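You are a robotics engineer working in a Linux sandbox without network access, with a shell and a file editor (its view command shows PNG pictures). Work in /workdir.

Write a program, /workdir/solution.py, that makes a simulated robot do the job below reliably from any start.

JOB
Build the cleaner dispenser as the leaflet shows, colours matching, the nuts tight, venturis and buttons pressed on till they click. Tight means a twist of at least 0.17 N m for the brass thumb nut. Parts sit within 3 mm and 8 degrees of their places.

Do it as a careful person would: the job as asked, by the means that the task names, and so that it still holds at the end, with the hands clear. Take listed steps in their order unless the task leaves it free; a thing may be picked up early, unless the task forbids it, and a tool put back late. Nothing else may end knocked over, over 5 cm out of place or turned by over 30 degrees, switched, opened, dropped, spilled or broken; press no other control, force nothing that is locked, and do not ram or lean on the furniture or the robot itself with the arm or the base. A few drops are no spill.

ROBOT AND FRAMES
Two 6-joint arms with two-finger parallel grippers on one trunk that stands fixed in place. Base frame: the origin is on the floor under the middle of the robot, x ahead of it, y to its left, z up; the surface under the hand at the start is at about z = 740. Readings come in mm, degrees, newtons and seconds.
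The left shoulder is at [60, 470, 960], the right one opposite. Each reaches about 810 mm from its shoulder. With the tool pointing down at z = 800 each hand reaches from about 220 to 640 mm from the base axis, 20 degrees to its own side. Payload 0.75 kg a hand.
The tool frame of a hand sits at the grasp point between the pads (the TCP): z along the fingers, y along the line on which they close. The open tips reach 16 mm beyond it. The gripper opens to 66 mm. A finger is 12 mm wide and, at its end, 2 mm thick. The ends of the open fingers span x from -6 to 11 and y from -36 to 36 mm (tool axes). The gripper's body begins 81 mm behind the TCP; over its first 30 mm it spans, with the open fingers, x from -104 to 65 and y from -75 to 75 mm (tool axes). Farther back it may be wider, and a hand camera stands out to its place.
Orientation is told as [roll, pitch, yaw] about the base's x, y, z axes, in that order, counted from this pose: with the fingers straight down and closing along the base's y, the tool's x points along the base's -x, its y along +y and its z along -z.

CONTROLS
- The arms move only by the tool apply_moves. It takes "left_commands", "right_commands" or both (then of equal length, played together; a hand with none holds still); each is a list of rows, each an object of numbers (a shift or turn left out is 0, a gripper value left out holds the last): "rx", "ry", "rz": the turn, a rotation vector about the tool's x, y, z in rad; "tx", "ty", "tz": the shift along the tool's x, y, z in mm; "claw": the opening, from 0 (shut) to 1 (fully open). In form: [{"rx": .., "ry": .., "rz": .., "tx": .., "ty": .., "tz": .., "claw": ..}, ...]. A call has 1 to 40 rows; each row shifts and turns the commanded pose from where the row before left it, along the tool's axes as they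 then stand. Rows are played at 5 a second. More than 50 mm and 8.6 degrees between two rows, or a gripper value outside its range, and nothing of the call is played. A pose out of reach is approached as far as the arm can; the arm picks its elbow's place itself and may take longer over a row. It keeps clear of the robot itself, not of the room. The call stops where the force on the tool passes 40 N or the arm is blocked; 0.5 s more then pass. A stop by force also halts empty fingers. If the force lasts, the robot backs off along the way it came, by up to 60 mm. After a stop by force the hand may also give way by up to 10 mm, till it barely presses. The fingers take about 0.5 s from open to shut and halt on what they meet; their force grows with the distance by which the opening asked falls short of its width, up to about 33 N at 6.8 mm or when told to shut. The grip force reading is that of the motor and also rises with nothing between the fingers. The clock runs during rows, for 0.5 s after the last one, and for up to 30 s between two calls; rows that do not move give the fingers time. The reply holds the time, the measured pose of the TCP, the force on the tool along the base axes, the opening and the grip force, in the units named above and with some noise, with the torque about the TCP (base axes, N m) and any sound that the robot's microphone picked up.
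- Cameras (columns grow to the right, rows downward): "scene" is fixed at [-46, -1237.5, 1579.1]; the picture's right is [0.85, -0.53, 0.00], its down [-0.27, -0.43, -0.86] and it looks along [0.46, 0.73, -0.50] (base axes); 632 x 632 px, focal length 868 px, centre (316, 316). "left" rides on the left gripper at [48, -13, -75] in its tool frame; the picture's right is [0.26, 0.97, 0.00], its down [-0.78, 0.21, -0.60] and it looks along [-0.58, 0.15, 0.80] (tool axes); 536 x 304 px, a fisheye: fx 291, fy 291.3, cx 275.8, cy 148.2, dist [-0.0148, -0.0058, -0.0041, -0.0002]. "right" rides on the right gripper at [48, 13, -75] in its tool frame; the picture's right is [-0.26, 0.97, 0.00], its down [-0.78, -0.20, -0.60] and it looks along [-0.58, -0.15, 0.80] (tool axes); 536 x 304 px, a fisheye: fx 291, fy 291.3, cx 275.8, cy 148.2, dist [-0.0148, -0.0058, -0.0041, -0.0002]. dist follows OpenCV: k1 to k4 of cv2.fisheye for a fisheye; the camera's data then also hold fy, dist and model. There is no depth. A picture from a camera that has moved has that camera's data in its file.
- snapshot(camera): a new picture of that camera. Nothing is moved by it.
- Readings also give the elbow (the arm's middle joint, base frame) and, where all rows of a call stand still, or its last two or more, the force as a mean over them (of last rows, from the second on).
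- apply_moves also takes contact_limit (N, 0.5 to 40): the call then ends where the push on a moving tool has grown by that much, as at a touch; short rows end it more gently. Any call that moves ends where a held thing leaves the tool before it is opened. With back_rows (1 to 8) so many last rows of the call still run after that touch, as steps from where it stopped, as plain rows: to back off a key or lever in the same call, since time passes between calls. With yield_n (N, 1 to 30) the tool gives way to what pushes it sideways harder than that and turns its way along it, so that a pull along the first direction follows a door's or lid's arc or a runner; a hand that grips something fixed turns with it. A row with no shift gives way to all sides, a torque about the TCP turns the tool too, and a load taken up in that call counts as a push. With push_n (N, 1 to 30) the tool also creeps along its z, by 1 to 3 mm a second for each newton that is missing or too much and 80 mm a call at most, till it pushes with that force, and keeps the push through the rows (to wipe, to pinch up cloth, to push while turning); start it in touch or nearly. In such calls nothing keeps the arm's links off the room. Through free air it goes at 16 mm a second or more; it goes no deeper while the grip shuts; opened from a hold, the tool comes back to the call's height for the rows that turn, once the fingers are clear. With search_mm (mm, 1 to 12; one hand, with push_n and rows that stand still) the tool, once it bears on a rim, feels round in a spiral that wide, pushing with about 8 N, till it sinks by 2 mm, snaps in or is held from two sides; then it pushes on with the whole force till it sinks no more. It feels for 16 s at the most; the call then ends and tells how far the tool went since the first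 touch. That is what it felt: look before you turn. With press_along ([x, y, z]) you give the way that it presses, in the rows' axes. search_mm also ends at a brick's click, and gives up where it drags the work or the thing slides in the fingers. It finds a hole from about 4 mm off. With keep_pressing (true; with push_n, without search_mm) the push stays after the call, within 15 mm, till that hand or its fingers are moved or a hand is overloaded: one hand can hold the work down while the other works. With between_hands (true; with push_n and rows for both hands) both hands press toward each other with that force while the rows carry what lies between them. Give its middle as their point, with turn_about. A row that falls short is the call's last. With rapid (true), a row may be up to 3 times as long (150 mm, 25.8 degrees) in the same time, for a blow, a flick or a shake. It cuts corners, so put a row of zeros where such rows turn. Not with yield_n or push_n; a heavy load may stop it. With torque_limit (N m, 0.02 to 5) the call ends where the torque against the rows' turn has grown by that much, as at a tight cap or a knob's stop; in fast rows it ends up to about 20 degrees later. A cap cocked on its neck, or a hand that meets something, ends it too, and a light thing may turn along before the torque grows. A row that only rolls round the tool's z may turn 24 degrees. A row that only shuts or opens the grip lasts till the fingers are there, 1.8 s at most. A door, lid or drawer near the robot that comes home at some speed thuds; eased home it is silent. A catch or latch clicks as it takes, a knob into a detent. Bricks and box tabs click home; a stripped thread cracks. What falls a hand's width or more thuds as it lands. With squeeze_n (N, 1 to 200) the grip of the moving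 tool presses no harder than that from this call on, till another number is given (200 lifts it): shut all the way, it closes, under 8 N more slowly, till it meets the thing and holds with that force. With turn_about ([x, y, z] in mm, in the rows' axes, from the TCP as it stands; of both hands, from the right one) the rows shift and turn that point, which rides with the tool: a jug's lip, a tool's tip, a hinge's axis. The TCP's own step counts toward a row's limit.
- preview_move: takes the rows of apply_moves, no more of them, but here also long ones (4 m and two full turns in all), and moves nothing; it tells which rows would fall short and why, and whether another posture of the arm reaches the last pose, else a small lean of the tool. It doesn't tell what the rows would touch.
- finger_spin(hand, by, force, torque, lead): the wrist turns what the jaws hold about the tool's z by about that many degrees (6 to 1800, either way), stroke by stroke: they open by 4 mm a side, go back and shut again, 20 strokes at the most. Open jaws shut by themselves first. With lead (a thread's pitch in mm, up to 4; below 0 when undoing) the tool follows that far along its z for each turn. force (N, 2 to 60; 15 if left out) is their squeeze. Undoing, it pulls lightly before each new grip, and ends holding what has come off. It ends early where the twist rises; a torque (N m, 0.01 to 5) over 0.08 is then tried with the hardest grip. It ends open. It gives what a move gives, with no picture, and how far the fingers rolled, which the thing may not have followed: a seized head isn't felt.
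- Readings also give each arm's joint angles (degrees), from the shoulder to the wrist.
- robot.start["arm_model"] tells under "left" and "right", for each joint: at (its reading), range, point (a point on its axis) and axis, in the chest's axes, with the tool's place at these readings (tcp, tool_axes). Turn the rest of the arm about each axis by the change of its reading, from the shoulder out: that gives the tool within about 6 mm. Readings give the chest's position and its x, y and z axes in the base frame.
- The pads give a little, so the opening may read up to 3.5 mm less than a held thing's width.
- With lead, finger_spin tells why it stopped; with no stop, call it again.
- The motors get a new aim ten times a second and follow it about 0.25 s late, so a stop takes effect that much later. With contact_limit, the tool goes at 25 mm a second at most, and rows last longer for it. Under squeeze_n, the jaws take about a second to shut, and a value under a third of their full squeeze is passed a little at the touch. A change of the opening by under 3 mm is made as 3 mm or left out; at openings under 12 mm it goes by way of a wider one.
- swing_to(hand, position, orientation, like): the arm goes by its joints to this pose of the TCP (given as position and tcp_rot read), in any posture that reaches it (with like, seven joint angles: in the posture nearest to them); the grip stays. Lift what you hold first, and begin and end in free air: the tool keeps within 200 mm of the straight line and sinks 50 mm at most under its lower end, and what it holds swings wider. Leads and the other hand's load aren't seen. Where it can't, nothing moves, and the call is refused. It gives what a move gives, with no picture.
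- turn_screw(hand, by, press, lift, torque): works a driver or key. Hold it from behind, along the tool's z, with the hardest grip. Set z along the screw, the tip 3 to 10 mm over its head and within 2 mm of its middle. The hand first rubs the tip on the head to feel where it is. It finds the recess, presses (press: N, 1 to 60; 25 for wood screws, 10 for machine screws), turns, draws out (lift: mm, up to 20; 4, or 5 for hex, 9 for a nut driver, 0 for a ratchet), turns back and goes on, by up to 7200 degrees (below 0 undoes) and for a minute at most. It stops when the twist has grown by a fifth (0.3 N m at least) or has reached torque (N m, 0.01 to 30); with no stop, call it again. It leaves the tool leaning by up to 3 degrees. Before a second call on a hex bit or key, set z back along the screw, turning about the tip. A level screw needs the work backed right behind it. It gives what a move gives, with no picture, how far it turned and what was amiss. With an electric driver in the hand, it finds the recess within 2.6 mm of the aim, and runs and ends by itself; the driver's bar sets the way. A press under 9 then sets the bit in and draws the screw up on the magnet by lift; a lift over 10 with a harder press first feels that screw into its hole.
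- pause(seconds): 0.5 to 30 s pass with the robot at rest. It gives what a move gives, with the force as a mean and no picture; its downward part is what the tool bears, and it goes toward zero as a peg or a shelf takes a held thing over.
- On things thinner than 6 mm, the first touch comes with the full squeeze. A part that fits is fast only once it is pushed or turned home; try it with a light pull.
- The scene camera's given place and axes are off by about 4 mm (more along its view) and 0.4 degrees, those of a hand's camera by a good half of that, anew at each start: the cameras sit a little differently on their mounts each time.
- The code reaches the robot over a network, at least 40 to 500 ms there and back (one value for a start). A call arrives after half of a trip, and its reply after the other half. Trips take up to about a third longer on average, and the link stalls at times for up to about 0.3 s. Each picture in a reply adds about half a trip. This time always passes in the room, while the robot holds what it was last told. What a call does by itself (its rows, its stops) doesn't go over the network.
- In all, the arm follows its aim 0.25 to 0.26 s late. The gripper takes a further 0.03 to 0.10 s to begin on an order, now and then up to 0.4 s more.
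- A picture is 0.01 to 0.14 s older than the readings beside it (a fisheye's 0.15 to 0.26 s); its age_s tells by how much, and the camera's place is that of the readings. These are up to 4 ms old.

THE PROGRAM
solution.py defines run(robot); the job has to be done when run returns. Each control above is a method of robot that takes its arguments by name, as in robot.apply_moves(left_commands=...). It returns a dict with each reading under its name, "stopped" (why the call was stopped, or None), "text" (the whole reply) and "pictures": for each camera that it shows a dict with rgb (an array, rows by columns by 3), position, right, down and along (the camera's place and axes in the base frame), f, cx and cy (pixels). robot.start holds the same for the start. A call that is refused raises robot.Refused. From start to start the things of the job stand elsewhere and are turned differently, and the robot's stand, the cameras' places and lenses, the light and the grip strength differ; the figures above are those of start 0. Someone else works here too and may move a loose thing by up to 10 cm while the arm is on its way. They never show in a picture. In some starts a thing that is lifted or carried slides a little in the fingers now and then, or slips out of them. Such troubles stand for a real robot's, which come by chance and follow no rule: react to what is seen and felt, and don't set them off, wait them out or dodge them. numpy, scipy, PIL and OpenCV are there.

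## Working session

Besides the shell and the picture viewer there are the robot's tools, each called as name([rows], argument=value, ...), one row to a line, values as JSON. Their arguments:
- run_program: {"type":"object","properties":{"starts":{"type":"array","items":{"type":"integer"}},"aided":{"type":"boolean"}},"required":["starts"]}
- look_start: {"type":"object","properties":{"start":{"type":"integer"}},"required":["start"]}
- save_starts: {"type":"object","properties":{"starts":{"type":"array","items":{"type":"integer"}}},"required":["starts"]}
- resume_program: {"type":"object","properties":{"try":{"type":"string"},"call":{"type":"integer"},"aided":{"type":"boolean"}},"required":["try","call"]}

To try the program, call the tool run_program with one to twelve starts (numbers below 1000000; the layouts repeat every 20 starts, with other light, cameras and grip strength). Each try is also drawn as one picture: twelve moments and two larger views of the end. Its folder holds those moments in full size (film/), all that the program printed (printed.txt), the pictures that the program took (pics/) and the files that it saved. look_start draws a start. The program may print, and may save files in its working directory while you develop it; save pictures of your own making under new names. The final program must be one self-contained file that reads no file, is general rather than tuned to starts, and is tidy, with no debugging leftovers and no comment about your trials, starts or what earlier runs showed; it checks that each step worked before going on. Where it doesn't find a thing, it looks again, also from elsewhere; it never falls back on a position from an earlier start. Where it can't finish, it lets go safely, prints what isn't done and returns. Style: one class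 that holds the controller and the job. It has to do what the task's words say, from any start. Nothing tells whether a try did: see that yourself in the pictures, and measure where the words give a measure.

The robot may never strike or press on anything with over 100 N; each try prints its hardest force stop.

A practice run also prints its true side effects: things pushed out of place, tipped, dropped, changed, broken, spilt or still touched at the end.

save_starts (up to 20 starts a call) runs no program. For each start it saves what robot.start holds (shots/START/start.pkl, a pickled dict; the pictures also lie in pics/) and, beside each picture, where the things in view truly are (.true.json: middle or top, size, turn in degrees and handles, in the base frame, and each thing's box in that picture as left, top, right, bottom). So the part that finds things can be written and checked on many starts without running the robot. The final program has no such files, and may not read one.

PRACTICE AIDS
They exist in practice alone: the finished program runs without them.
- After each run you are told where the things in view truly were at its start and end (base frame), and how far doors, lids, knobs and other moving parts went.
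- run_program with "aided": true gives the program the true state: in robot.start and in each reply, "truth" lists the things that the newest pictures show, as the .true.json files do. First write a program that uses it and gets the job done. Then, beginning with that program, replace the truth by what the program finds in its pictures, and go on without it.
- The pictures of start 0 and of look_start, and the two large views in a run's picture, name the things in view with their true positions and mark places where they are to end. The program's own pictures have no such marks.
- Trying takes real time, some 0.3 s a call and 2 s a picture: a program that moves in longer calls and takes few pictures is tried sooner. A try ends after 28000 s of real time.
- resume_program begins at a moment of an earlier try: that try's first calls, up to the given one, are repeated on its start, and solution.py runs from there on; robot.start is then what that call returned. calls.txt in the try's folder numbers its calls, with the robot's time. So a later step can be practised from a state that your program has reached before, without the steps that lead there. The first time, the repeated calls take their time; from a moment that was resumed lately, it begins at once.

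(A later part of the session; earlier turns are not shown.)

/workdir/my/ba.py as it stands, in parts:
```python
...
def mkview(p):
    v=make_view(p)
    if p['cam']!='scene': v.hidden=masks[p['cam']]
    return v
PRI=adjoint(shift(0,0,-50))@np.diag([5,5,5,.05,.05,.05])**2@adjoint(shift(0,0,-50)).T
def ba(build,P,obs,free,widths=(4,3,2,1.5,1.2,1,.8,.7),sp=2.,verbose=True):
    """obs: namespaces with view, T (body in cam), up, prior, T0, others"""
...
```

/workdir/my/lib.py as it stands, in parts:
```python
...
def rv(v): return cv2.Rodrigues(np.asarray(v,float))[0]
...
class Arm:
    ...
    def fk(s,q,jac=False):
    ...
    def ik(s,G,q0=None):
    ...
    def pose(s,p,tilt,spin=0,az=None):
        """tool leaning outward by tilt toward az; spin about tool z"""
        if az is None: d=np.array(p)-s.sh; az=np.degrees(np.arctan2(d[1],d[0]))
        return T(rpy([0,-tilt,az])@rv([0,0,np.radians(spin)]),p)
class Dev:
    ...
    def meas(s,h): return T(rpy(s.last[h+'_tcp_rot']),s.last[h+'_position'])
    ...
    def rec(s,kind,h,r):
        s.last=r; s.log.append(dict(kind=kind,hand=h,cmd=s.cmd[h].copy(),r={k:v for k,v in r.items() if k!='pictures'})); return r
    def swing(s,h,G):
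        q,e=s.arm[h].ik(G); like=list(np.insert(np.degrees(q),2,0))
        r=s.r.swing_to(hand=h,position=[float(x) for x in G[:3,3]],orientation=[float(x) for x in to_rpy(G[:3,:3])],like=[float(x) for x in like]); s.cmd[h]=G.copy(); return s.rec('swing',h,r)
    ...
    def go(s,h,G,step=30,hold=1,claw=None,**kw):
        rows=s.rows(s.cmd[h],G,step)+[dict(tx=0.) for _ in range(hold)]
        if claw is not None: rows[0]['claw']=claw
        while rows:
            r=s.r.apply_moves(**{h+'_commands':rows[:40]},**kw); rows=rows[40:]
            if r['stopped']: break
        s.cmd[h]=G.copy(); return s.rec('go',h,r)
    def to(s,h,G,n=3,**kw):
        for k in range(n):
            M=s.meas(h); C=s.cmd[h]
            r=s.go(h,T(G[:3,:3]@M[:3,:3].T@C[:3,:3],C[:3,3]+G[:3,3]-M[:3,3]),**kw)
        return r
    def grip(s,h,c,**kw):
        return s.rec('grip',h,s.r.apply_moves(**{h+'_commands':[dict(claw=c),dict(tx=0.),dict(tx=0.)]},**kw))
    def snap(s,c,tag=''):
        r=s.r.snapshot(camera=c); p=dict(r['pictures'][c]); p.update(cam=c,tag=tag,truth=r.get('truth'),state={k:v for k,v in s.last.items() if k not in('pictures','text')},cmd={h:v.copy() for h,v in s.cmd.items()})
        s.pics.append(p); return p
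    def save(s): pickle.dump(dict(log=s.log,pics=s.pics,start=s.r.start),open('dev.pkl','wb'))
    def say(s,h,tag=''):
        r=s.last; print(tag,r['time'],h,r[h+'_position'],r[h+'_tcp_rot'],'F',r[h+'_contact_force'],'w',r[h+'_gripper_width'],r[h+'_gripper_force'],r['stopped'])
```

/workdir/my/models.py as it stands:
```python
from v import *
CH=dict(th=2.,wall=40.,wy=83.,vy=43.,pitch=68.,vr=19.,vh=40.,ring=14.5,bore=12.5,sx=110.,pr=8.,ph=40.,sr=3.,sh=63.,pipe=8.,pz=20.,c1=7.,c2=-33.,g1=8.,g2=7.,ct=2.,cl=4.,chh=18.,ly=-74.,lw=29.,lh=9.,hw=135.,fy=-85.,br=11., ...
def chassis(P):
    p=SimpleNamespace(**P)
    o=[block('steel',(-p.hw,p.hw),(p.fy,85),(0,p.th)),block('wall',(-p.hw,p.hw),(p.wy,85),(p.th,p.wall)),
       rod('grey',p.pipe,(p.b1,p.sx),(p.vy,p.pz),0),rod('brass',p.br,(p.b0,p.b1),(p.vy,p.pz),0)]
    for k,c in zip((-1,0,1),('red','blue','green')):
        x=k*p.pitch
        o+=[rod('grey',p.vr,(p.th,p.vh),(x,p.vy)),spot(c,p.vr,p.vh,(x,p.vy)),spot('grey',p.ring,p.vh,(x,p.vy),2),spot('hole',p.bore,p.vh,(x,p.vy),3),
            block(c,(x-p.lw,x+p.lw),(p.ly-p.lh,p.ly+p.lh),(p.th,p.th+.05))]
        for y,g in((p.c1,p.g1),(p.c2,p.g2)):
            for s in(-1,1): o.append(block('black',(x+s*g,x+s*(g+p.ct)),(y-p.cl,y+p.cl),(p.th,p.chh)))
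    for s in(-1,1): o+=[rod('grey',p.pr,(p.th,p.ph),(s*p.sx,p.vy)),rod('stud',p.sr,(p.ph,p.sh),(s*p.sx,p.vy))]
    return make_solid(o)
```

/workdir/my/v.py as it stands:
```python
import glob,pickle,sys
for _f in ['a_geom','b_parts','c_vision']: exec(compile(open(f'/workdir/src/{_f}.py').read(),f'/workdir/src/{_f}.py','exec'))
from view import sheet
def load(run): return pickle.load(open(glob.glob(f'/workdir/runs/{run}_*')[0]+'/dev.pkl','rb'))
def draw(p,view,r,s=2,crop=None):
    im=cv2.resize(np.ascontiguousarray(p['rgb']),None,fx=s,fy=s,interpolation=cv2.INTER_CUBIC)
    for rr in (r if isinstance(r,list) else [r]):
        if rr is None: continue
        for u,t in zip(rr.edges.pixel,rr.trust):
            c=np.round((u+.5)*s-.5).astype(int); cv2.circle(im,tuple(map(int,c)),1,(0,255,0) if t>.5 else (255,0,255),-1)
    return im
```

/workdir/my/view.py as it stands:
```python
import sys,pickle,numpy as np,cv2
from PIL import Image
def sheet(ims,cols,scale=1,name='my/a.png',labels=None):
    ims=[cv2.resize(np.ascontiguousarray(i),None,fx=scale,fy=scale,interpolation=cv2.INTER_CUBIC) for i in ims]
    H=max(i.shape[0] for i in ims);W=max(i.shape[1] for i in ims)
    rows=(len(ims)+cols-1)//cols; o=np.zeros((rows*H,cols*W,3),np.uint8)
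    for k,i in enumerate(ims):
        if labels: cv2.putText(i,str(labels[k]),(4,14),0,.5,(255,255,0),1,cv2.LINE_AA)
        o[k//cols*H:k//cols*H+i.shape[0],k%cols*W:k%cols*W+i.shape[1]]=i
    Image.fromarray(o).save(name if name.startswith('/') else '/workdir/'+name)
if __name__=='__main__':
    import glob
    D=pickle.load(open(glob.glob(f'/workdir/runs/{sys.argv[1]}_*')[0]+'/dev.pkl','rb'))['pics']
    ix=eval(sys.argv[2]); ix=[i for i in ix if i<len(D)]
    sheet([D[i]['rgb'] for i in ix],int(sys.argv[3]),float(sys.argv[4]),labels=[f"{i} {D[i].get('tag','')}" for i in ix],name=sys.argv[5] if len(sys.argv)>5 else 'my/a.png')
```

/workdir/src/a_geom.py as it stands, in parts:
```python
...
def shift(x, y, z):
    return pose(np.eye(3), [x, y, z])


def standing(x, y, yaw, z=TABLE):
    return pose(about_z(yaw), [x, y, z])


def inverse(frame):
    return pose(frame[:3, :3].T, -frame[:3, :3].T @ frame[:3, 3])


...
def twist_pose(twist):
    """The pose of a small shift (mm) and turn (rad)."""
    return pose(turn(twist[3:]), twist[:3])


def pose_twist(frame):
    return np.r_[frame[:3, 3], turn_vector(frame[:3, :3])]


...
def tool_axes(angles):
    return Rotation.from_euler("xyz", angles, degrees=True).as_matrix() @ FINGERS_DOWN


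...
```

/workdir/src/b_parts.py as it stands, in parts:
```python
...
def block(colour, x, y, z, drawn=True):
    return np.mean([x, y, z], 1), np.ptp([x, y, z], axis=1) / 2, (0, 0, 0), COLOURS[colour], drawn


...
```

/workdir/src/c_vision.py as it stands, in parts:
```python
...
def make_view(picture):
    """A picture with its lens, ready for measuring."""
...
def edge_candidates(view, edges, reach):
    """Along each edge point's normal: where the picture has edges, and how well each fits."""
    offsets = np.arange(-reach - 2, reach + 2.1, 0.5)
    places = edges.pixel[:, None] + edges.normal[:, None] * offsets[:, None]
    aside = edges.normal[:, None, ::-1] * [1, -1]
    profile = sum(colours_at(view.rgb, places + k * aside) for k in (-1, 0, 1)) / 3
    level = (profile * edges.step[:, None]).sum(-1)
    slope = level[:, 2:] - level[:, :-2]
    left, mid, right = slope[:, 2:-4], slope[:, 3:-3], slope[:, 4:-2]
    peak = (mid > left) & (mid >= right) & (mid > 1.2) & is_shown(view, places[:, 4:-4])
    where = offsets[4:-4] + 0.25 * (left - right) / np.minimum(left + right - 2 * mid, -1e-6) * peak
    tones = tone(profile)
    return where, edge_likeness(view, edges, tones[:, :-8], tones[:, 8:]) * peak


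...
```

View /workdir/my/a.png

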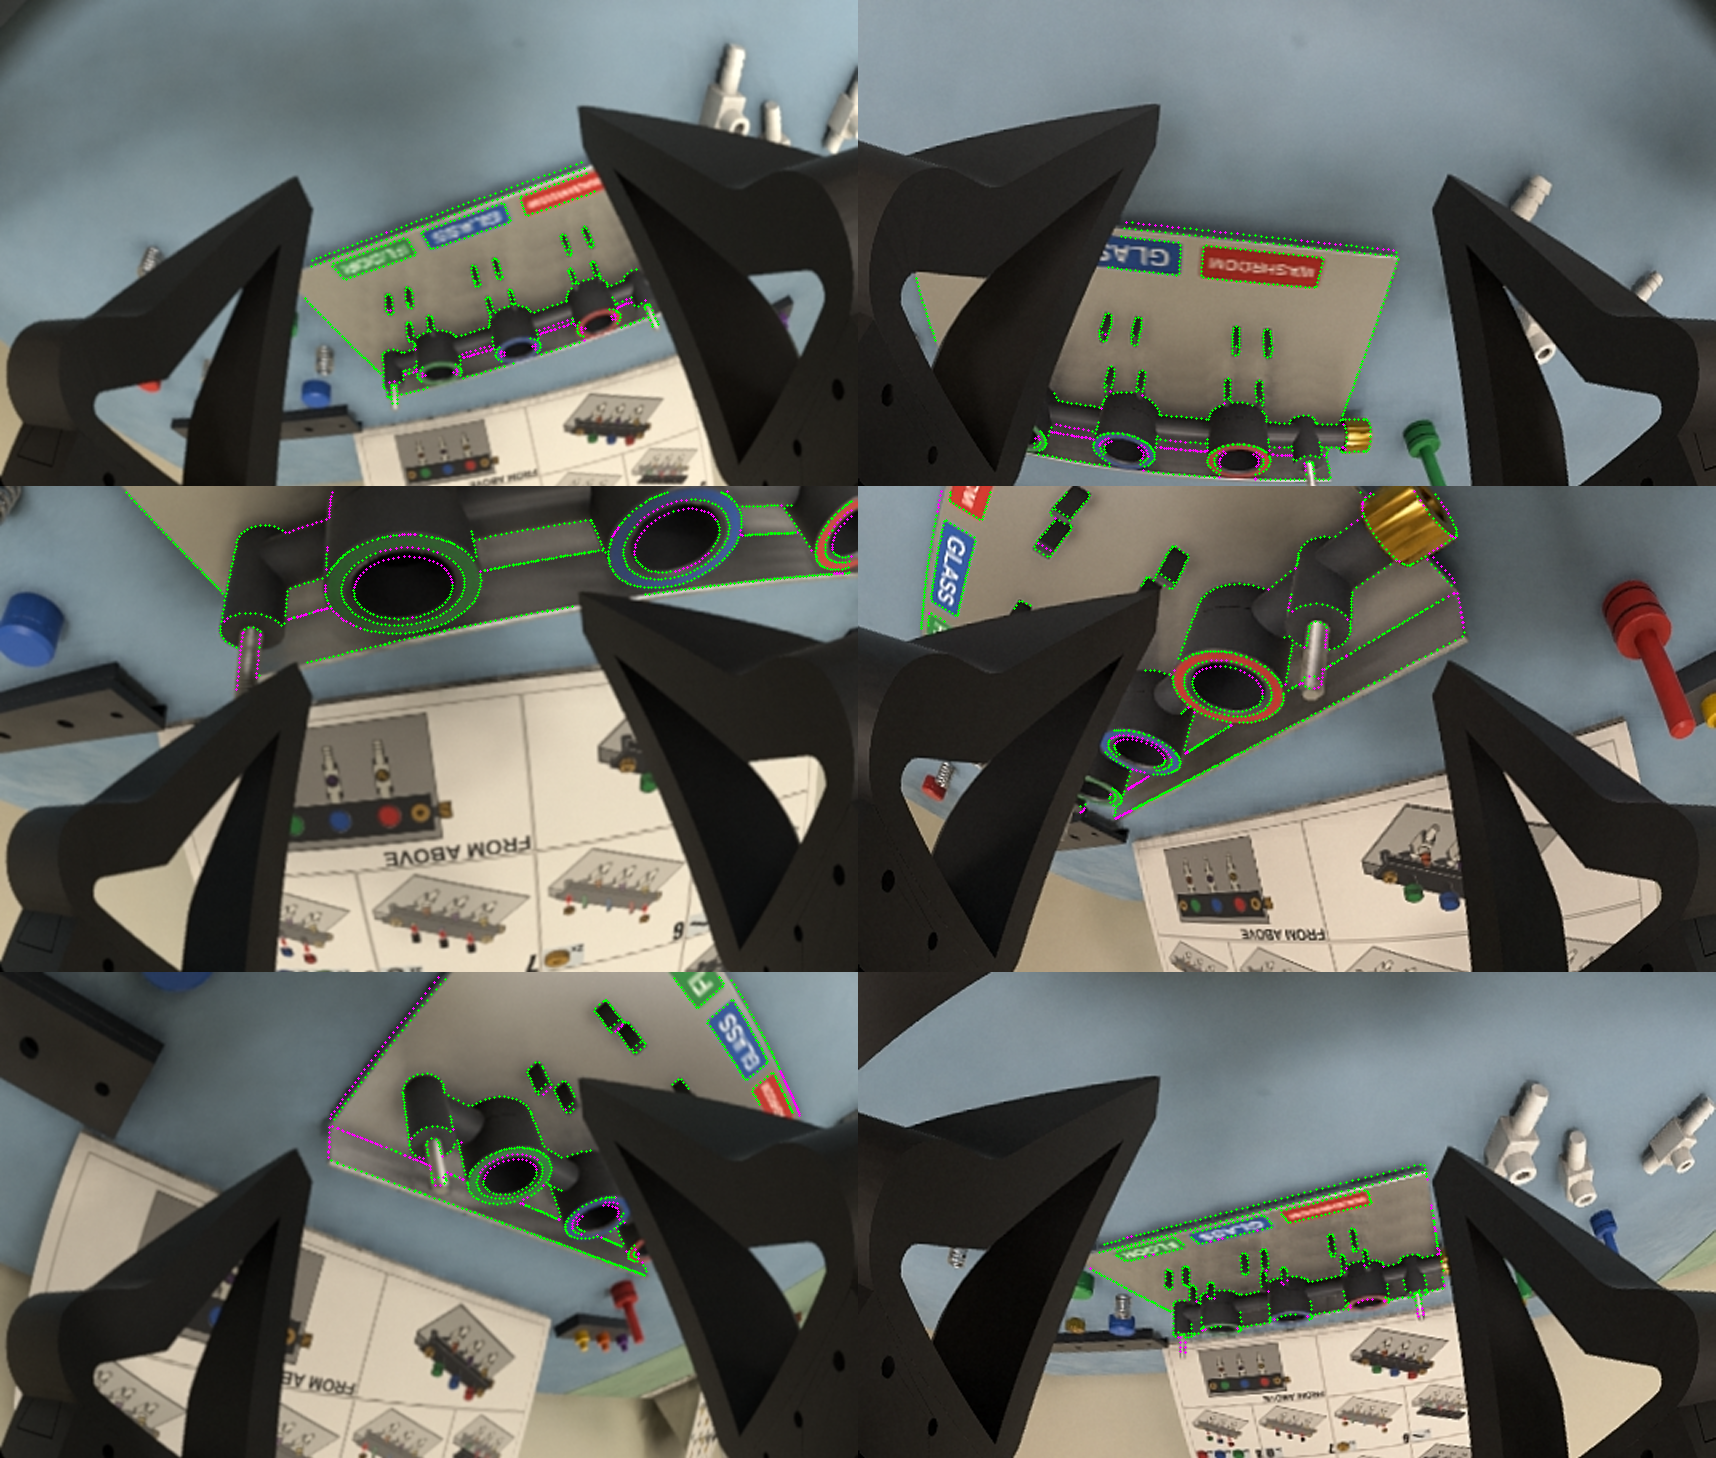

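```bash
cd /workdir; python3 - <<'E'
import re
s=open('src/c_vision.py').read()
s=s.replace("level = (profile * edges.step[:, None]).sum(-1)","level = (profile ** GAMMA / (GAMMA * profile.mean((1, 2), keepdims=True) ** (GAMMA - 1)) * edges.step[:, None]).sum(-1)")
open('src/c_vision.py','w').write(s)
s=open('my/v.py').read()
s=s.replace("import glob,pickle,sys","import os; os.environ['OMP_NUM_THREADS']='1'; os.environ['OPENBLAS_NUM_THREADS']='1'\nimport glob,pickle,sys\nGAMMA=float(os.environ.get('GAMMA',1))")
open('my/v.py','w').write(s)
s=open('my/models.py').read()
s=s.replace("block('steel',(-p.hw,p.hw),(p.fy,85),(0,p.th)),block('wall',(-p.hw,p.hw),(p.wy,85),(p.th,p.wall))","block('steel',(-p.hw,p.hw),(p.fy,87),(3,p.th),False),block('wall',(-p.hw,p.hw),(p.wy,87),(p.th,p.wall),False)")
s=re.sub(r"CH=dict\(.*\)\n","CH=dict(th=6.,wall=27.,wy=84.5,vy=47.,pitch=68.,vr=18.7,vh=38.,ring=14.6,bore=12.5,sx=110.,pr=8.8,ph=38.,sr=2.9,sh=63.,pipe=7.9,pz=16.,c1=11.2,c2=-28.7,g1=7.6,g2=6.7,ct=3.,cl=3.3,chh=21.,ly=-69.7,lw=28.7,lh=9.,hw=135.,fy=-83.,br=11.,b0=-151.,b1=-135.8)\n",s,1)
open('my/models.py','w').write(s)
E
cat > my/t2.py <<'E'
from ba import *
P,O=pickle.load(open('my/ch.pkl','rb'))
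obs=[SimpleNamespace(p=p,view=mkview(p),T=T,T0=T,up=T[:3,2],prior=PRI*4) for p,T in O]
P=ba(chassis,CH,obs,[k for k in CH if k not in('hw','fy','wy','wall','vy','sx','vh')],widths=(2,1.5,1,.8,.7,.7,.7))
pickle.dump((P,[(o.p,o.T) for o in obs]),open(f'my/ch{GAMMA}.pkl','wb'))
E
(GAMMA=1 python3 my/t2.py & GAMMA=1.6 python3 my/t2.py; wait; GAMMA=2.2 python3 my/t2.py)
```

```text
70 views [0.78 0.35] th=6.17(0.04) pitch=68.03(0.02) vr=18.52(0.02) ring=14.63(0.03) bore=11.65(0.04) pr=8.71(0.03) ph=38.13(0.05) sr=2.38(0.03) sh=60.94(0.14) pipe=7.87(0.03) pz=16.12(0.04) c1=11.20(0.06) c2=-28.73(0.06) g1=7.60(0.03) g2=6.68(0.02) ct=3.05(0.03) cl=3.24(0.03) chh=21.08(0.06) ly=-69.89(0.06) lw=28.64(0.03) lh=8.97(0.02) br=11.00(0.05) b0=-150.77(0.09) b1=-135.50(0.09)
70 views [0.78 0.35] th=5.73(0.04) pitch=67.98(0.02) vr=18.43(0.02) ring=14.69(0.02) bore=11.69(0.04) pr=8.79(0.03) ph=38.08(0.05) sr=1.87(0.03) sh=61.00(0.16) pipe=8.00(0.03) pz=15.96(0.04) c1=11.27(0.05) c2=-28.69(0.06) g1=7.44(0.03) g2=6.52(0.02) ct=3.37(0.03) cl=3.36(0.03) chh=20.94(0.06) ly=-69.83(0.06) lw=28.85(0.03) lh=9.28(0.02) br=11.31(0.05) b0=-150.83(0.09) b1=-135.53(0.09)
70 views [0.78 0.36] th=5.38(0.04) pitch=67.96(0.02) vr=18.35(0.02) ring=14.82(0.02) bore=11.73(0.04) pr=8.86(0.03) ph=38.09(0.05) sr=1.62(0.03) sh=60.96(0.16) pipe=8.12(0.03) pz=15.85(0.04) c1=11.34(0.05) c2=-28.64(0.06) g1=7.30(0.03) g2=6.38(0.02) ct=3.65(0.03) cl=3.44(0.03) chh=20.85(0.06) ly=-69.76(0.06) lw=29.03(0.03) lh=9.53(0.02) br=11.56(0.05) b0=-150.89(0.09) b1=-135.56(0.09)<stdin>:10: DeprecationWarning: 'count' is passed as positional argument
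```

```bash
cd /workdir; python3 - <<'E'
s=open('src/c_vision.py').read()
s=s.replace("level = (profile ** GAMMA / (GAMMA * profile.mean((1, 2), keepdims=True) ** (GAMMA - 1)) * edges.step[:, None]).sum(-1)","level = (profile * edges.step[:, None]).sum(-1)")
open('src/c_vision.py','w').write(s)
E
cat > my/t3.py <<'E'
from v import *
import lib
np.set_printoptions(precision=2,suppress=True,linewidth=200)
D=load('007'); P,O=pickle.load(open('my/ch1.0.pkl','rb'))
A={h:lib.Arm(D['start'],h) for h in('left','right')}
for h in A:
    a=A[h]; print(h); qp=None
    for p,T in O:
        if p['cam']!=h or p['tag']!='cal': continue
        st=p['state']; q=np.radians(np.array(st[h+'_joint angles'])[lib.JI]); G=pose(tool_axes(st[h+'_tcp_rot']),st[h+'_position'])
        F,J,ax,pt=a.fk(q,True)
        read=make_view(p).read; mount=inverse(G)@read
        M=standing(497,-21,-83)@shift(8,-2,0)
        Gt=M@inverse(T)@inverse(mount)
        qt,_=a.ik(Gt,q); qc,_=a.ik(p['cmd'][h],q); qr,_=a.ik(G,q)
        tau=J.T@np.r_[np.array(st[h+'_contact_force'])/1000,st[h+'_torque']]
        print(np.degrees(q).round(0),'fk',np.abs(F[:3,3]-G[:3,3]).max().round(1),'true-read',np.degrees(qt-qr).round(1),*(['cmd-read',np.degrees(qc-qr).round(1),'dir',np.sign(q-qp).astype(int),'tau',tau.round(1)] if h=='left' and qp is not None else ['dir',np.sign(q-qp).astype(int)] if qp is not None else []))
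        qp=q
    print(mount)
E
python3 my/t3.py | awk 'NR<16 || NR>31' | tr -s ' '
```

```text
left
[71. 30. 86. -9. 59. 83.] fk 0.4 true-read [-1.3 -0. 0.3 1.2 1.5 -5. ]
[66. 42. 56. -2. 79. 85.] fk 0.5 true-read [-1.1 0.2 0.1 1. 1.6 -4.5] cmd-read [-0.1 -0.2 -1.7 0. 0.5 0.7] dir [-1 1 -1 1 1 1] tau [ 0.1 0.9 2.9 -0. 2.3 -0.1]
[64. 36. 68. -3. 76. 77.] fk 0.4 true-read [-1.1 0.3 -0.3 1. 1.9 -4.5] cmd-read [-0.2 -1.7 -0.6 -0.3 0.5 -0.4] dir [-1 -1 1 -1 -1 -1] tau [ 0.6 -0.1 -2.4 0.2 -2. 0.1]
[ 56. 22. 102. 4. 38. 8.] fk 0.4 true-read [-1.1 0.6 -0.5 1. 2.1 -4.5] cmd-read [-0.4 -1.6 0.1 0.4 -0.6 -0.8] dir [-1 -1 1 1 -1 -1] tau [-0.3 0.1 -2.1 0. -1.2 0.1]
[ 76. 34. 80. -27. 65. 76.] fk 0.3 true-read [-1.2 0. 0.3 1. 1.4 -4.6] cmd-read [ 0.1 -0.3 -1.3 -0.1 0.5 0.4] dir [ 1 1 -1 -1 1 1] tau [-1.1 0.6 2.4 0.1 1.6 -0. ]
[58. 50. 51. 4. 86. 64.] fk 0.2 true-read [-1. 0.7 -0.9 0.9 2.2 -4.2] cmd-read [-0.1 -0.4 -1.2 0.1 0.3 -0.3] dir [-1 1 -1 1 1 -1] tau [0.3 1.1 3. 0. 2.4 0.1]
[ 64. 27. 99. -16. 34. 26.] fk 0.4 true-read [-1.2 0.5 -0.3 1.4 1.9 -4.9] cmd-read [ 0.4 -1.6 -0.3 -0.2 -0. -0.4] dir [ 1 -1 1 -1 -1 -1] tau [-0.1 0.4 -1.9 0. -1.1 0.1]
[ 72. 40. 68. -11. 65. 26.] fk 0.1 true-read [-1.1 0.3 -0. 1. 1.8 -4.5] cmd-read [ 0.2 -0.6 -1. 0.1 0.3 0.3] dir [ 1 1 -1 1 1 1] tau [-0.3 0.9 2.7 -0. 1.8 -0.1]
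[67. 53. 42. 4. 79. 77.] fk 0.5 true-read [-1.1 0.4 -0.4 1.1 2.1 -4.4] cmd-read [-0.2 -0.7 -0.6 0.1 -0.3 0.3] dir [-1 1 -1 1 1 1] tau [ 0.1 1.5 2.8 -0. 2.3 -0.1]
[ 68. 31. 86. -11. 57. 40.] fk 0.4 true-read [-1.1 0.4 -0.2 1. 2. -4.5] cmd-read [ 0.3 -1.8 -0.2 -0.4 0. -0.3] dir [ 1 -1 1 -1 -1 -1] tau [-0.3 0.7 -1.9 -0.1 -1.6 0.1]
[64. 47. 51. -1. 83. 28.] fk 0.3 true-read [-0.9 0.8 -1. 0.7 2.5 -4.2] cmd-read [-0.2 -0.6 -0.9 0.1 0. -0.5] dir [-1 1 -1 1 1 -1] tau [-0.3 1.5 3.1 -0.1 2.3 0.1]
[ 46. 20. 91. 9. 67. -26.] fk 0.2 true-read [-1. 0.8 -0.8 0.6 2.3 -4.2] cmd-read [-0.2 -1.6 -0.3 0.1 0.2 -0.2] dir [-1 -1 1 1 -1 -1] tau [-0.1 -0.1 -2.2 0.1 -1.5 0.1]
[ 67. 23. 93. -12. 59. 78.] fk 0.3 true-read [-1.4 -0.2 0.4 1.4 1.3 -5.2] cmd-read [ 0.2 -0.3 -1.1 -0.1 0.3 0.3] dir [ 1 1 1 -1 -1 1] tau [-0.1 0.6 2.4 0.2 1.4 -0.1]
[ 72. 34. 84. -23. 58. 90.] fk 0.6 true-read [-1.2 -0.1 0.4 1.2 1.3 -4.8] cmd-read [ 0.1 -0.5 -0.9 -0.1 -0. 0.1] dir [ 1 1 -1 -1 -1 1] tau [-0.4 0. 2. 0.1 1.5 -0. ]
[[ 0.26 -0.78 -0.58 47.2 ]
 [ 0.97 0.21 0.15 -12.98]
 [ 0. -0.6 0.8 -74.39]
 [ 0. 0. 0. 1. ]]
right
[62. 24. 89. 5. 57. 18.] fk 0.5 true-read [ 0.9 -0. 0. -2. -0.3 0.7]
[53. 34. 78. 8. 72. 11.] fk 0.5 true-read [ 1.1 0.1 0.1 -2.2 -0.5 1. ] dir [-1 1 -1 1 1 -1]
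[63. 32. 90. -3. 48. 28.] fk 0.4 true-read [ 1. -0. 0.3 -2.2 -0.6 0.8] dir [ 1 -1 1 -1 -1 1]
[65. 25. 86. -4. 63. 68.] fk 0.3 true-read [ 1.2 0.5 -0.3 -2.3 -0.5 1.1] dir [ 1 -1 -1 -1 1 1]
[65. 32. 71. -3. 79. 39.] fk 0.3 true-read [ 1.1 0.4 -0.3 -2.2 -0.4 0.9] dir [ 1 1 -1 1 1 -1]
[ 68. 8. 116. -15. 44. 28.] fk 0.7 true-read [ 1.3 -0. 0.2 -2.4 -0.2 1.1] dir [ 1 -1 1 -1 -1 -1]
[ 70. 11. 112. -23. 44. 54.] fk 0.3 true-read [ 1.4 0.3 0. -2.5 -0.3 1.3] dir [ 1 1 -1 -1 1 1]
[ 53. 12. 116. 8. 32. -20.] fk 0.2 true-read [ 1. -0.3 0.5 -2.6 -0.7 1.2] dir [-1 1 1 1 -1 -1]
[ 74. 24. 88. -15. 60. 71.] fk 0.6 true-read [ 1.2 0.5 -0.4 -2.2 -0.2 1. ] dir [ 1 1 -1 -1 1 1]
[ 46. 37. 59. 3. 97. -18.] fk 0.3 true-read [ 1. 0.3 -0.4 -2.2 -0.2 0.9] dir [-1 1 -1 1 1 -1]
[46. 38. 70. 5. 82. 5.] fk 0.1 true-read [ 1. -0.1 0.3 -2.3 -0.7 0.9] dir [-1 1 1 1 -1 1]
[61. 35. 64. -2. 84. 86.] fk 0.6 true-read [ 1.2 0.8 -0.9 -2.3 -0.1 1.1] dir [ 1 -1 -1 -1 1 1]
[ 59. 16. 103. 1. 52. 47.] fk 0.3 true-read [ 1.2 0.1 0.1 -2.4 -0.6 1.2] dir [-1 -1 1 1 -1 -1]
[ 59. 9. 106. -4. 59. 5.] fk 0.4 true-read [ 1.2 -0. 0.2 -2.3 -0.5 0.9] dir [-1 -1 1 -1 1 -1]
[54. 24. 89. 9. 56. -1.] fk 0.5 true-read [ 1.1 -0.1 0.3 -2.4 -0.6 1.2] dir [-1 1 -1 1 -1 -1]
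[ 70. 26. 95. -22. 56. 112.] fk 0.2 true-read [ 1.1 0.6 -0.6 -2.1 -0.2 0.8] dir [ 1 1 1 -1 1 1]
[ 72. 30. 76. -11. 74. 88.] fk 0.2 true-read [ 1.1 0.5 -0.2 -2.3 -0.7 1. ] dir [ 1 1 -1 1 1 -1]
[66. 44. 56. -5. 90. 81.] fk 0.5 true-read [ 1.1 0.6 -0.3 -2.3 -0.7 0.9] dir [-1 1 -1 1 1 -1]
[ 73. 4. 123. -24. 41. 73.] fk 0.1 true-read [ 1.5 0.4 -0.1 -2.5 -0.3 1.5] dir [ 1 -1 1 -1 -1 -1]
[ 75. 24. 94. -29. 59. 75.] fk 0.3 true-read [ 1.2 0.6 -0.2 -2.2 -0.4 1. ] dir [ 1 1 -1 -1 1 1]
[ 45. 19. 111. 10. 36. -30.] fk 0.2 true-read [ 1. -0.2 0.7 -2.7 -1.1 1.2] dir [-1 -1 1 1 -1 -1]
[ 66. 12. 114. -15. 42. 29.] fk 0.4 true-read [ 1.2 0.1 0.2 -2.5 -0.4 1.2] dir [ 1 -1 1 -1 1 1]
[63. 21. 98. 1. 42. 22.] fk 0.2 true-read [ 0.9 -0.1 0.3 -2.1 -0.7 0.7] dir [-1 1 -1 1 1 -1]
[60. 30. 91. -7. 44. 44.] fk 0.6 true-read [ 1.2 0.1 0.3 -2.7 -0.7 1.4] dir [-1 1 -1 -1 1 1]
[ 66. 30. 92. -14. 55. 31.] fk 0.5 true-read [ 1.1 0.1 0.1 -2. -0.3 0.8] dir [ 1 -1 1 -1 1 -1]
[ 70. 49. 45. -13. 90. 61.] fk 0.2 true-read [ 1. 0.8 -0.9 -2.2 -0.2 0.8] dir [ 1 1 -1 1 1 1]
[51. 48. 52. 7. 89. 26.] fk 0.3 true-read [ 1.1 0.2 0.1 -2.3 -0.7 1. ] dir [-1 -1 1 1 -1 -1]
[56. 36. 80. -7. 63. -7.] fk 0.5 true-read [ 1. 0.1 0.3 -2.4 -0.6 1.1] dir [ 1 -1 1 -1 -1 -1]
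[58. 50. 55. 3. 84. -0.] fk 0.4 true-read [ 1. 0.1 0.2 -2.4 -0.7 1. ] dir [ 1 1 -1 1 1 1]
[ 75. 29. 97. -28. 60. 91.] fk 0.3 true-read [ 1.2 0.5 -0.2 -2.2 -0.4 1. ] dir [ 1 -1 1 -1 -1 1]
[[ -0.26 -0.78 -0.58 47.29]
 [ 0.97 -0.2 -0.15 12.64]
 [ 0. -0.6 0.8 -74.55]
 [ 0. 0. 0. 1. ]]
```

```bash
cd /workdir; cat > my/t4.py <<'E'
from v import *
import lib
from scipy.optimize import least_squares
np.set_printoptions(precision=2,suppress=True,linewidth=200)
D=load('007'); P,O=pickle.load(open('my/ch1.0.pkl','rb'))
A={h:lib.Arm(D['start'],h) for h in('left','right')}
def grav(a,q):
    F,J,ax,pt=a.fk(q,True)
    # point masses: upper arm, forearm, hand
    pts=[(1,0.8,(pt[1]+2*pt[2])/3),(2,0.74,(pt[2]+pt[4])/2),(5,0.95,pt[5]+F[:3,:3]@[-8,0,-25])]
    t=np.zeros(6)
    for k,m,c in pts:
        for j in range(k+1): t[j]+=ax[j]@np.cross(c-pt[j],[0,0,-9.81*m])/1000
    return t
for h in A:
    a=A[h]; R=[]; qp=None
    s=D['start']; mount=inverse(pose(tool_axes(s[h+'_tcp_rot']),s[h+'_position']))@make_view(s['pictures'][h]).read; print(mount[:3,3])
    for p,T in O:
        if p['cam']!=h or p['tag']!='cal': continue
        st=p['state']; q=np.radians(np.array(st[h+'_joint angles'])[lib.JI])
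        G=make_view(p).read@inverse(mount); qr,_=a.ik(G,q)
        J=a.fk(qr,True)[1]; tau=J.T@np.r_[np.array(st[h+'_contact_force'])/1000,st[h+'_torque']]
        if qp is not None: R.append((qr,T,np.tanh((q-qp)/.01),grav(a,qr),tau))
        qp=q
    def res(x,use,pr=True):
        o=[]
        for q,T,dr,g,tau in R:
            qt=q+np.radians(x[:6]+use[0]*x[15:21]*g+use[1]*x[21:27]*dr+use[2]*x[27:33]*tau)
            C=a.fk(qt)@mount@twist_pose(np.r_[x[6:9],np.radians(x[9:12])])
            M=standing(497+x[12],-21+x[13],-83+x[14])@shift(8,-2,0)
            e=pose_twist(shift(0,60,-20)@inverse(M)@C@T@shift(0,-60,20)); o.append(np.r_[e[:3],np.degrees(e[3:])])
        o=np.array(o)
        return np.r_[(o/[.3,.3,.3,.1,.1,.1]).ravel(),x/np.r_[[3]*6,[1.5]*3,[.3]*3,.5,.5,.5,[.5]*18]] if pr else o
    for use in([0,0,0],[1,0,0],[1,1,0],[1,0,1]):
        x=least_squares(res,np.zeros(33),args=(use,)).x
        print(h,use,'rms',res(x,use,False).std(0),'\n  off',x[:6],'mount',x[6:12],'ch',x[12:15],'g',x[15:21],'dir',x[21:27],'tau',x[27:])
    print(np.array([r[3] for r in R]).mean(0),np.array([r[3] for r in R]).std(0))
E
python3 my/t4.py | tr -s ' '
```

```text
[ 47.35 -12.84 -74.53]
left [0, 0, 0] rms [0.7 0.35 0.62 0.09 0.14 0.08] 
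 off [-0.81 0.15 0.18 0.7 1.6 -3.56] mount [ 0.41 0.6 0.01 0.33 -0.02 0.01] ch [-1.69 1.83 0.5 ] g [0. 0. 0. 0. 0. 0.] dir [0. 0. 0. 0. 0. 0.] tau [0. 0. 0. 0. 0. 0.]
left [1, 0, 0] rms [0.68 0.35 0.58 0.09 0.13 0.08] 
 off [-0.81 0.1 0.11 0.71 1.6 -3.62] mount [0.42 0.41 0.62 0.33 0. 0.03] ch [-1.34 1.44 0.47] g [ 0. 0.01 -0. 0.09 0.7 -0.32] dir [0. 0. 0. 0. 0. 0.] tau [0. 0. 0. 0. 0. 0.]
left [1, 1, 0] rms [0.58 0.3 0.51 0.08 0.13 0.08] 
 off [-0.8 0.06 0.21 0.71 1.57 -3.57] mount [0.31 0.48 0.52 0.35 0.02 0.04] ch [-1.38 1.49 0.49] g [-0. 0.01 -0.01 -0.02 0.3 -0.32] dir [ 0. -0.05 -0.09 0.01 -0.11 0. ] tau [0. 0. 0. 0. 0. 0.]
left [1, 0, 1] rms [0.69 0.33 0.55 0.09 0.13 0.08] 
 off [-0.81 0.08 0.04 0.7 1.63 -3.63] mount [0.47 0.39 0.66 0.33 0. 0.03] ch [-1.26 1.35 0.46] g [ 0. 0.01 0. 0.12 0.61 -0.33] dir [ 0. -0. 0. 0. -0. -0.] tau [-0.01 0.04 -0.02 0.18 0.02 0.07]
[ 0. 8.43 3.71 0.11 0.09 -0. ] [0. 0.97 0.17 0.1 0.09 0.01]
[ 46.86 12.84 -74.9 ]
right [0, 0, 0] rms [0.23 0.25 0.33 0.12 0.09 0.05] 
 off [ 0.76 0.3 0.19 -2.12 -0.91 0.52] mount [ 1.12 -0.4 -2.68 -0.05 -0.09 -0.11] ch [-0.08 -0.11 0.12] g [0. 0. 0. 0. 0. 0.] dir [0. 0. 0. 0. 0. 0.] tau [0. 0. 0. 0. 0. 0.]
right [1, 0, 0] rms [0.2 0.26 0.33 0.12 0.08 0.05] 
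 off [ 0.77 0.17 0.38 -2.13 -0.91 0.51] mount [ 1.05 -0.52 -2.47 -0.05 -0.09 -0.1 ] ch [-0.16 -0.19 0.14] g [ 0. 0.01 -0.04 0.06 0.1 -0.09] dir [0. 0. 0. 0. 0. 0.] tau [0. 0. 0. 0. 0. 0.]
right [1, 1, 0] rms [0.21 0.26 0.32 0.12 0.08 0.05] 
 off [ 0.77 0.16 0.45 -2.13 -0.92 0.52] mount [ 1.04 -0.52 -2.49 -0.04 -0.09 -0.1 ] ch [-0.18 -0.21 0.14] g [-0. 0.01 -0.06 0.06 0.1 -0.09] dir [ 0. -0. -0. 0. 0. 0.01] tau [0. 0. 0. 0. 0. 0.]
right [1, 0, 1] rms [0.21 0.26 0.31 0.11 0.08 0.05] 
 off [ 0.78 0.19 0.44 -2.15 -0.88 0.53] mount [ 0.97 -0.48 -2.45 -0.04 -0.08 -0.09] ch [-0.09 -0.12 0.14] g [-0. 0.01 -0.07 0.05 0.08 -0.06] dir [-0. 0. -0. -0. -0. 0.] tau [-0. 0.04 0. -0.02 -0.01 -0.05]
[ 0. 7.64 3.59 0.09 0.08 -0. ] [0. 1.22 0.19 0.12 0.12 0.01]
```

```bash
cd /workdir; cat > solution.py <<'E'
import sys; sys.path.insert(0,'/workdir/my')
from lib import *
def run(robot):
    d=Dev(robot); rng=np.random.default_rng(1)
    for h,sg in(('right',-1),('left',1)):
        A=d.arm[h]
        d.swing(h,A.pose([260,sg*380,950],0,az=0))
        d.go(h,A.pose([260,sg*380,900],-10,az=0),hold=2)
        for c in (1,.8,.6,.45,.3,.15,0):
            d.grip(h,c); d.grip(h,c); d.snap(h,'finger')
        for p,tilt in(([260,sg*250,830],0),([350,sg*0,850],5),([600,sg*300,860],15)):
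            G=A.pose(p,tilt,az=-sg*10); d.go(h,G)
            for k in range(14):
                C=d.cmd[h].copy(); s=rng.choice([1,3,8,15]); C[:3,3]+=rng.normal(size=3)*s*.6+(G[:3,3]-C[:3,3])*.3*(s>5)
                C[:3,:3]=rv(rng.normal(size=3)*s*.002)@C[:3,:3]
                d.go(h,C,hold=1)
                if k%3==0: d.go(h,C,hold=2); 
        d.go(h,A.pose([260,sg*250,860],0,az=0))
        G=A.pose([260,sg*200,780],0,az=0); d.go(h,G); d.to(h,G,n=1); d.say(h,'above')
        for k in range(14):
            C=d.cmd[h].copy(); C[2,3]-=5; d.go(h,C); d.say(h,'down')
        for k in range(5):
            C=d.cmd[h].copy(); C[2,3]+=14; d.go(h,C); d.say(h,'up')
        C=d.cmd[h].copy(); C[2,3]-=50; r=d.go(h,C,step=3,contact_limit=4); d.say(h,'touch')
        d.cmd[h]=d.meas(h); d.go(h,d.cmd[h],hold=3); d.say(h,'rest')
        r=d.rec('push',h,robot.apply_moves(**{h+'_commands':[dict(tx=0)]*10},push_n=20)); d.say(h,'push'); print(r['text'][:300])
        d.go(h,d.cmd[h],hold=3); d.say(h,'rest')
        C=d.cmd[h].copy(); C[2,3]+=100; d.go(h,C); d.say(h,'up')
    d.save()
E
```

```text
(no output)
```

run_program(starts=[3], aided=true)

```text
start 3: the program ran to its end; ended at 343 s after 220 calls; force stops 6, the hardest at 48 N; side effects: none; picture: runs/008_start3/film.png
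truly, at the start (base frame, mm): dispenser chassis middle [559.0, -23.0, 771.0], turned -70.0 degrees; red piston middle [657.0, 205.0, 770.0], turned 93.0 degrees; yellow metering tip middle [664.0, 255.0, 758.0], turned 85.0 degrees; return spring middle [328.0, -165.0, 751.0], turned 70.0 degrees; blue piston middle [581.0, 347.0, 770.0], turned 62.0 degrees; purple metering tip middle [671.0, 335.0, 758.0], turned 85.0 degrees; return spring middle [440.0, -266.0, 751.0], turned 118.0 degrees; green piston middle [597.0, 188.0, 770.0], turned 109.0 degrees; orange metering tip middle [667.0, 295.0, 758.0], turned 85.0 degrees; return spring middle [389.0, -317.0, 751.0], turned 100.0 degrees; valve cover middle [684.0, -375.0, 747.0], turned -78.0 degrees; venturi middle [359.0, 124.0, 756.0], turned -83.0 degrees; red push button middle [593.0, -397.0, 749.0], turned 84.0 degrees; venturi middle [358.0, 209.0, 756.0], turned -114.0 degrees; blue push button middle [537.0, -251.0, 749.0], turned 96.0 degrees; venturi middle [515.0, 208.0, 756.0], turned -97.0 degrees
truly, at the end (base frame, mm): dispenser chassis middle [559.0, -23.0, 771.0], turned -70.0 degrees; red piston middle [657.0, 205.0, 770.0], turned 93.0 degrees; yellow metering tip middle [664.0, 255.0, 758.0], turned 85.0 degrees; return spring middle [328.0, -165.0, 751.0], turned 70.0 degrees; blue piston middle [581.0, 347.0, 770.0], turned 62.0 degrees; purple metering tip middle [671.0, 335.0, 758.0], turned 85.0 degrees; return spring middle [440.0, -266.0, 751.0], turned 118.0 degrees; green piston middle [597.0, 188.0, 770.0], turned 109.0 degrees; orange metering tip middle [667.0, 295.0, 758.0], turned 85.0 degrees; return spring middle [389.0, -317.0, 751.0], turned 100.0 degrees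; valve cover middle [684.0, -375.0, 747.0], turned -78.0 degrees; venturi middle [359.0, 124.0, 756.0], turned -83.0 degrees; red push button middle [593.0, -397.0, 749.0], turned 84.0 degrees; venturi middle [358.0, 209.0, 756.0], turned -114.0 degrees; blue push button middle [537.0, -251.0, 749.0], turned 96.0 degrees; venturi middle [515.0, 208.0, 756.0], turned -97.0 degrees
 4.7] w 0.0 25.3 None
down 311.1 left [261.7, 197.1, 755.5] [-0.6, -0.3, 0.0] F [-2.7, 5.3, 17.5] w 0.0 25.8 None
down 312.4 left [261.8, 197.1, 755.4] [-0.6, -0.3, 0.0] F [-5.4, 8.2, 33.1] w 0.0 26.0 None
down 313.9 left [262.2, 195.6, 755.7] [-0.9, -0.5, 0.1] F [-0.2, -0.7, 0.6] w 0.0 0.1 stopped in row 2 (left hand): the force on the tool passed its limit at 45 N (the readings are from after the stop); the commanded pose is now the measured one
down 315.2 left [262.2, 195.5, 755.6] [-0.9, -0.5, 0.1] F [-3.2, 3.2, 11.9] w 0.3 0.9 None
down 316.8 left [262.4, 195.5, 755.4] [-0.9, -0.5, 0.1] F [-5.8, 7.4, 26.4] w 0.3 1.6 None
down 318.4 left [262.2, 195.5, 755.6] [-0.9, -0.5, 0.1] F [-0.9, 1.2, 3.6] w 0.3 1.0 stopped in row 2 (left hand): the force on the tool passed its limit at 41 N (the readings are from after the stop); the commanded pose is now the measured one
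down 319.7 left [262.3, 195.5, 755.6] [-0.9, -0.5, 0.1] F [-2.0, 4.5, 14.3] w 0.3 0.8 None
down 321.2 left [262.4, 195.5, 755.4] [-1.0, -0.5, 0.1] F [-4.4, 6.4, 28.2] w 0.3 0.9 None
down 322.6 left [262.2, 195.6, 755.6] [-1.0, -0.5, 0.1] F [-1.3, 1.0, 3.4] w 0.3 0.5 stopped in row 2 (left hand): the force on the tool passed its limit at 48 N (the readings are from after the stop); the commanded pose is now the measured one
up 324.0 left [260.9, 198.0, 764.9] [-0.4, -0.1, 0.1] F [0.7, -2.0, -4.9] w 0.0 0.0 None
up 325.5 left [260.0, 198.9, 777.8] [-0.2, 0.1, 0.1] F [-1.0, -0.8, -4.5] w 0.0 0.0 None
up 326.9 left [259.9, 198.8, 790.8] [-0.1, 0.2, 0.1] F [-0.1, 0.3, -4.9] w 0.0 0.0 None
up 328.4 left [259.5, 199.1, 805.8] [-0.1, 0.2, 0.1] F [0.7, -0.2, -4.1] w 0.0 0.0 None
up 329.9 left [259.5, 199.7, 819.0] [-0.1, 0.2, 0.1] F [-0.8, -0.7, -3.5] w 0.0 0.1 None
touch 334.5 left [264.6, 193.2, 779.9] [-1.5, -0.9, 0.1] F [0.2, -1.1, 2.6] w 0.0 0.2 None
rest 336.2 left [264.4, 193.4, 779.7] [-1.4, -0.8, 0.1] F [0.5, -0.8, 2.4] w 0.0 0.0 None
push 339.2 left [264.4, 193.8, 755.5] [-1.3, -0.7, 0.2] F [-3.1, 3.4, 17.1] w 0.0 0.2 None
time: 339.2
left_position: [264.4, 193.8, 755.5]
left_tcp_rot: [-1.3, -0.7, 0.2]
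left_contact_force: [-3.1, 3.4, 17.1]
left_mean force: [-2.84, 3.88, 15.58]
left_torque: [0.1, -0.05, 0.03]
left_gripper_width: 0.0
left_gripper_force: 0.2
left_joint angles: [53.4, 24.4, 0.0, 123.2, 0.4, 30.9, 53.2]
le
rest 341.1 left [264.4, 193.8, 755.6] [-1.3, -0.7, 0.2] F [-2.0, 3.9, 15.7] w 0.0 0.6 None
up 343.1 left [261.4, 197.3, 843.6] [-0.1, 0.2, 0.1] F [0.1, 0.6, -4.2] w 0.0 0.0 None
```

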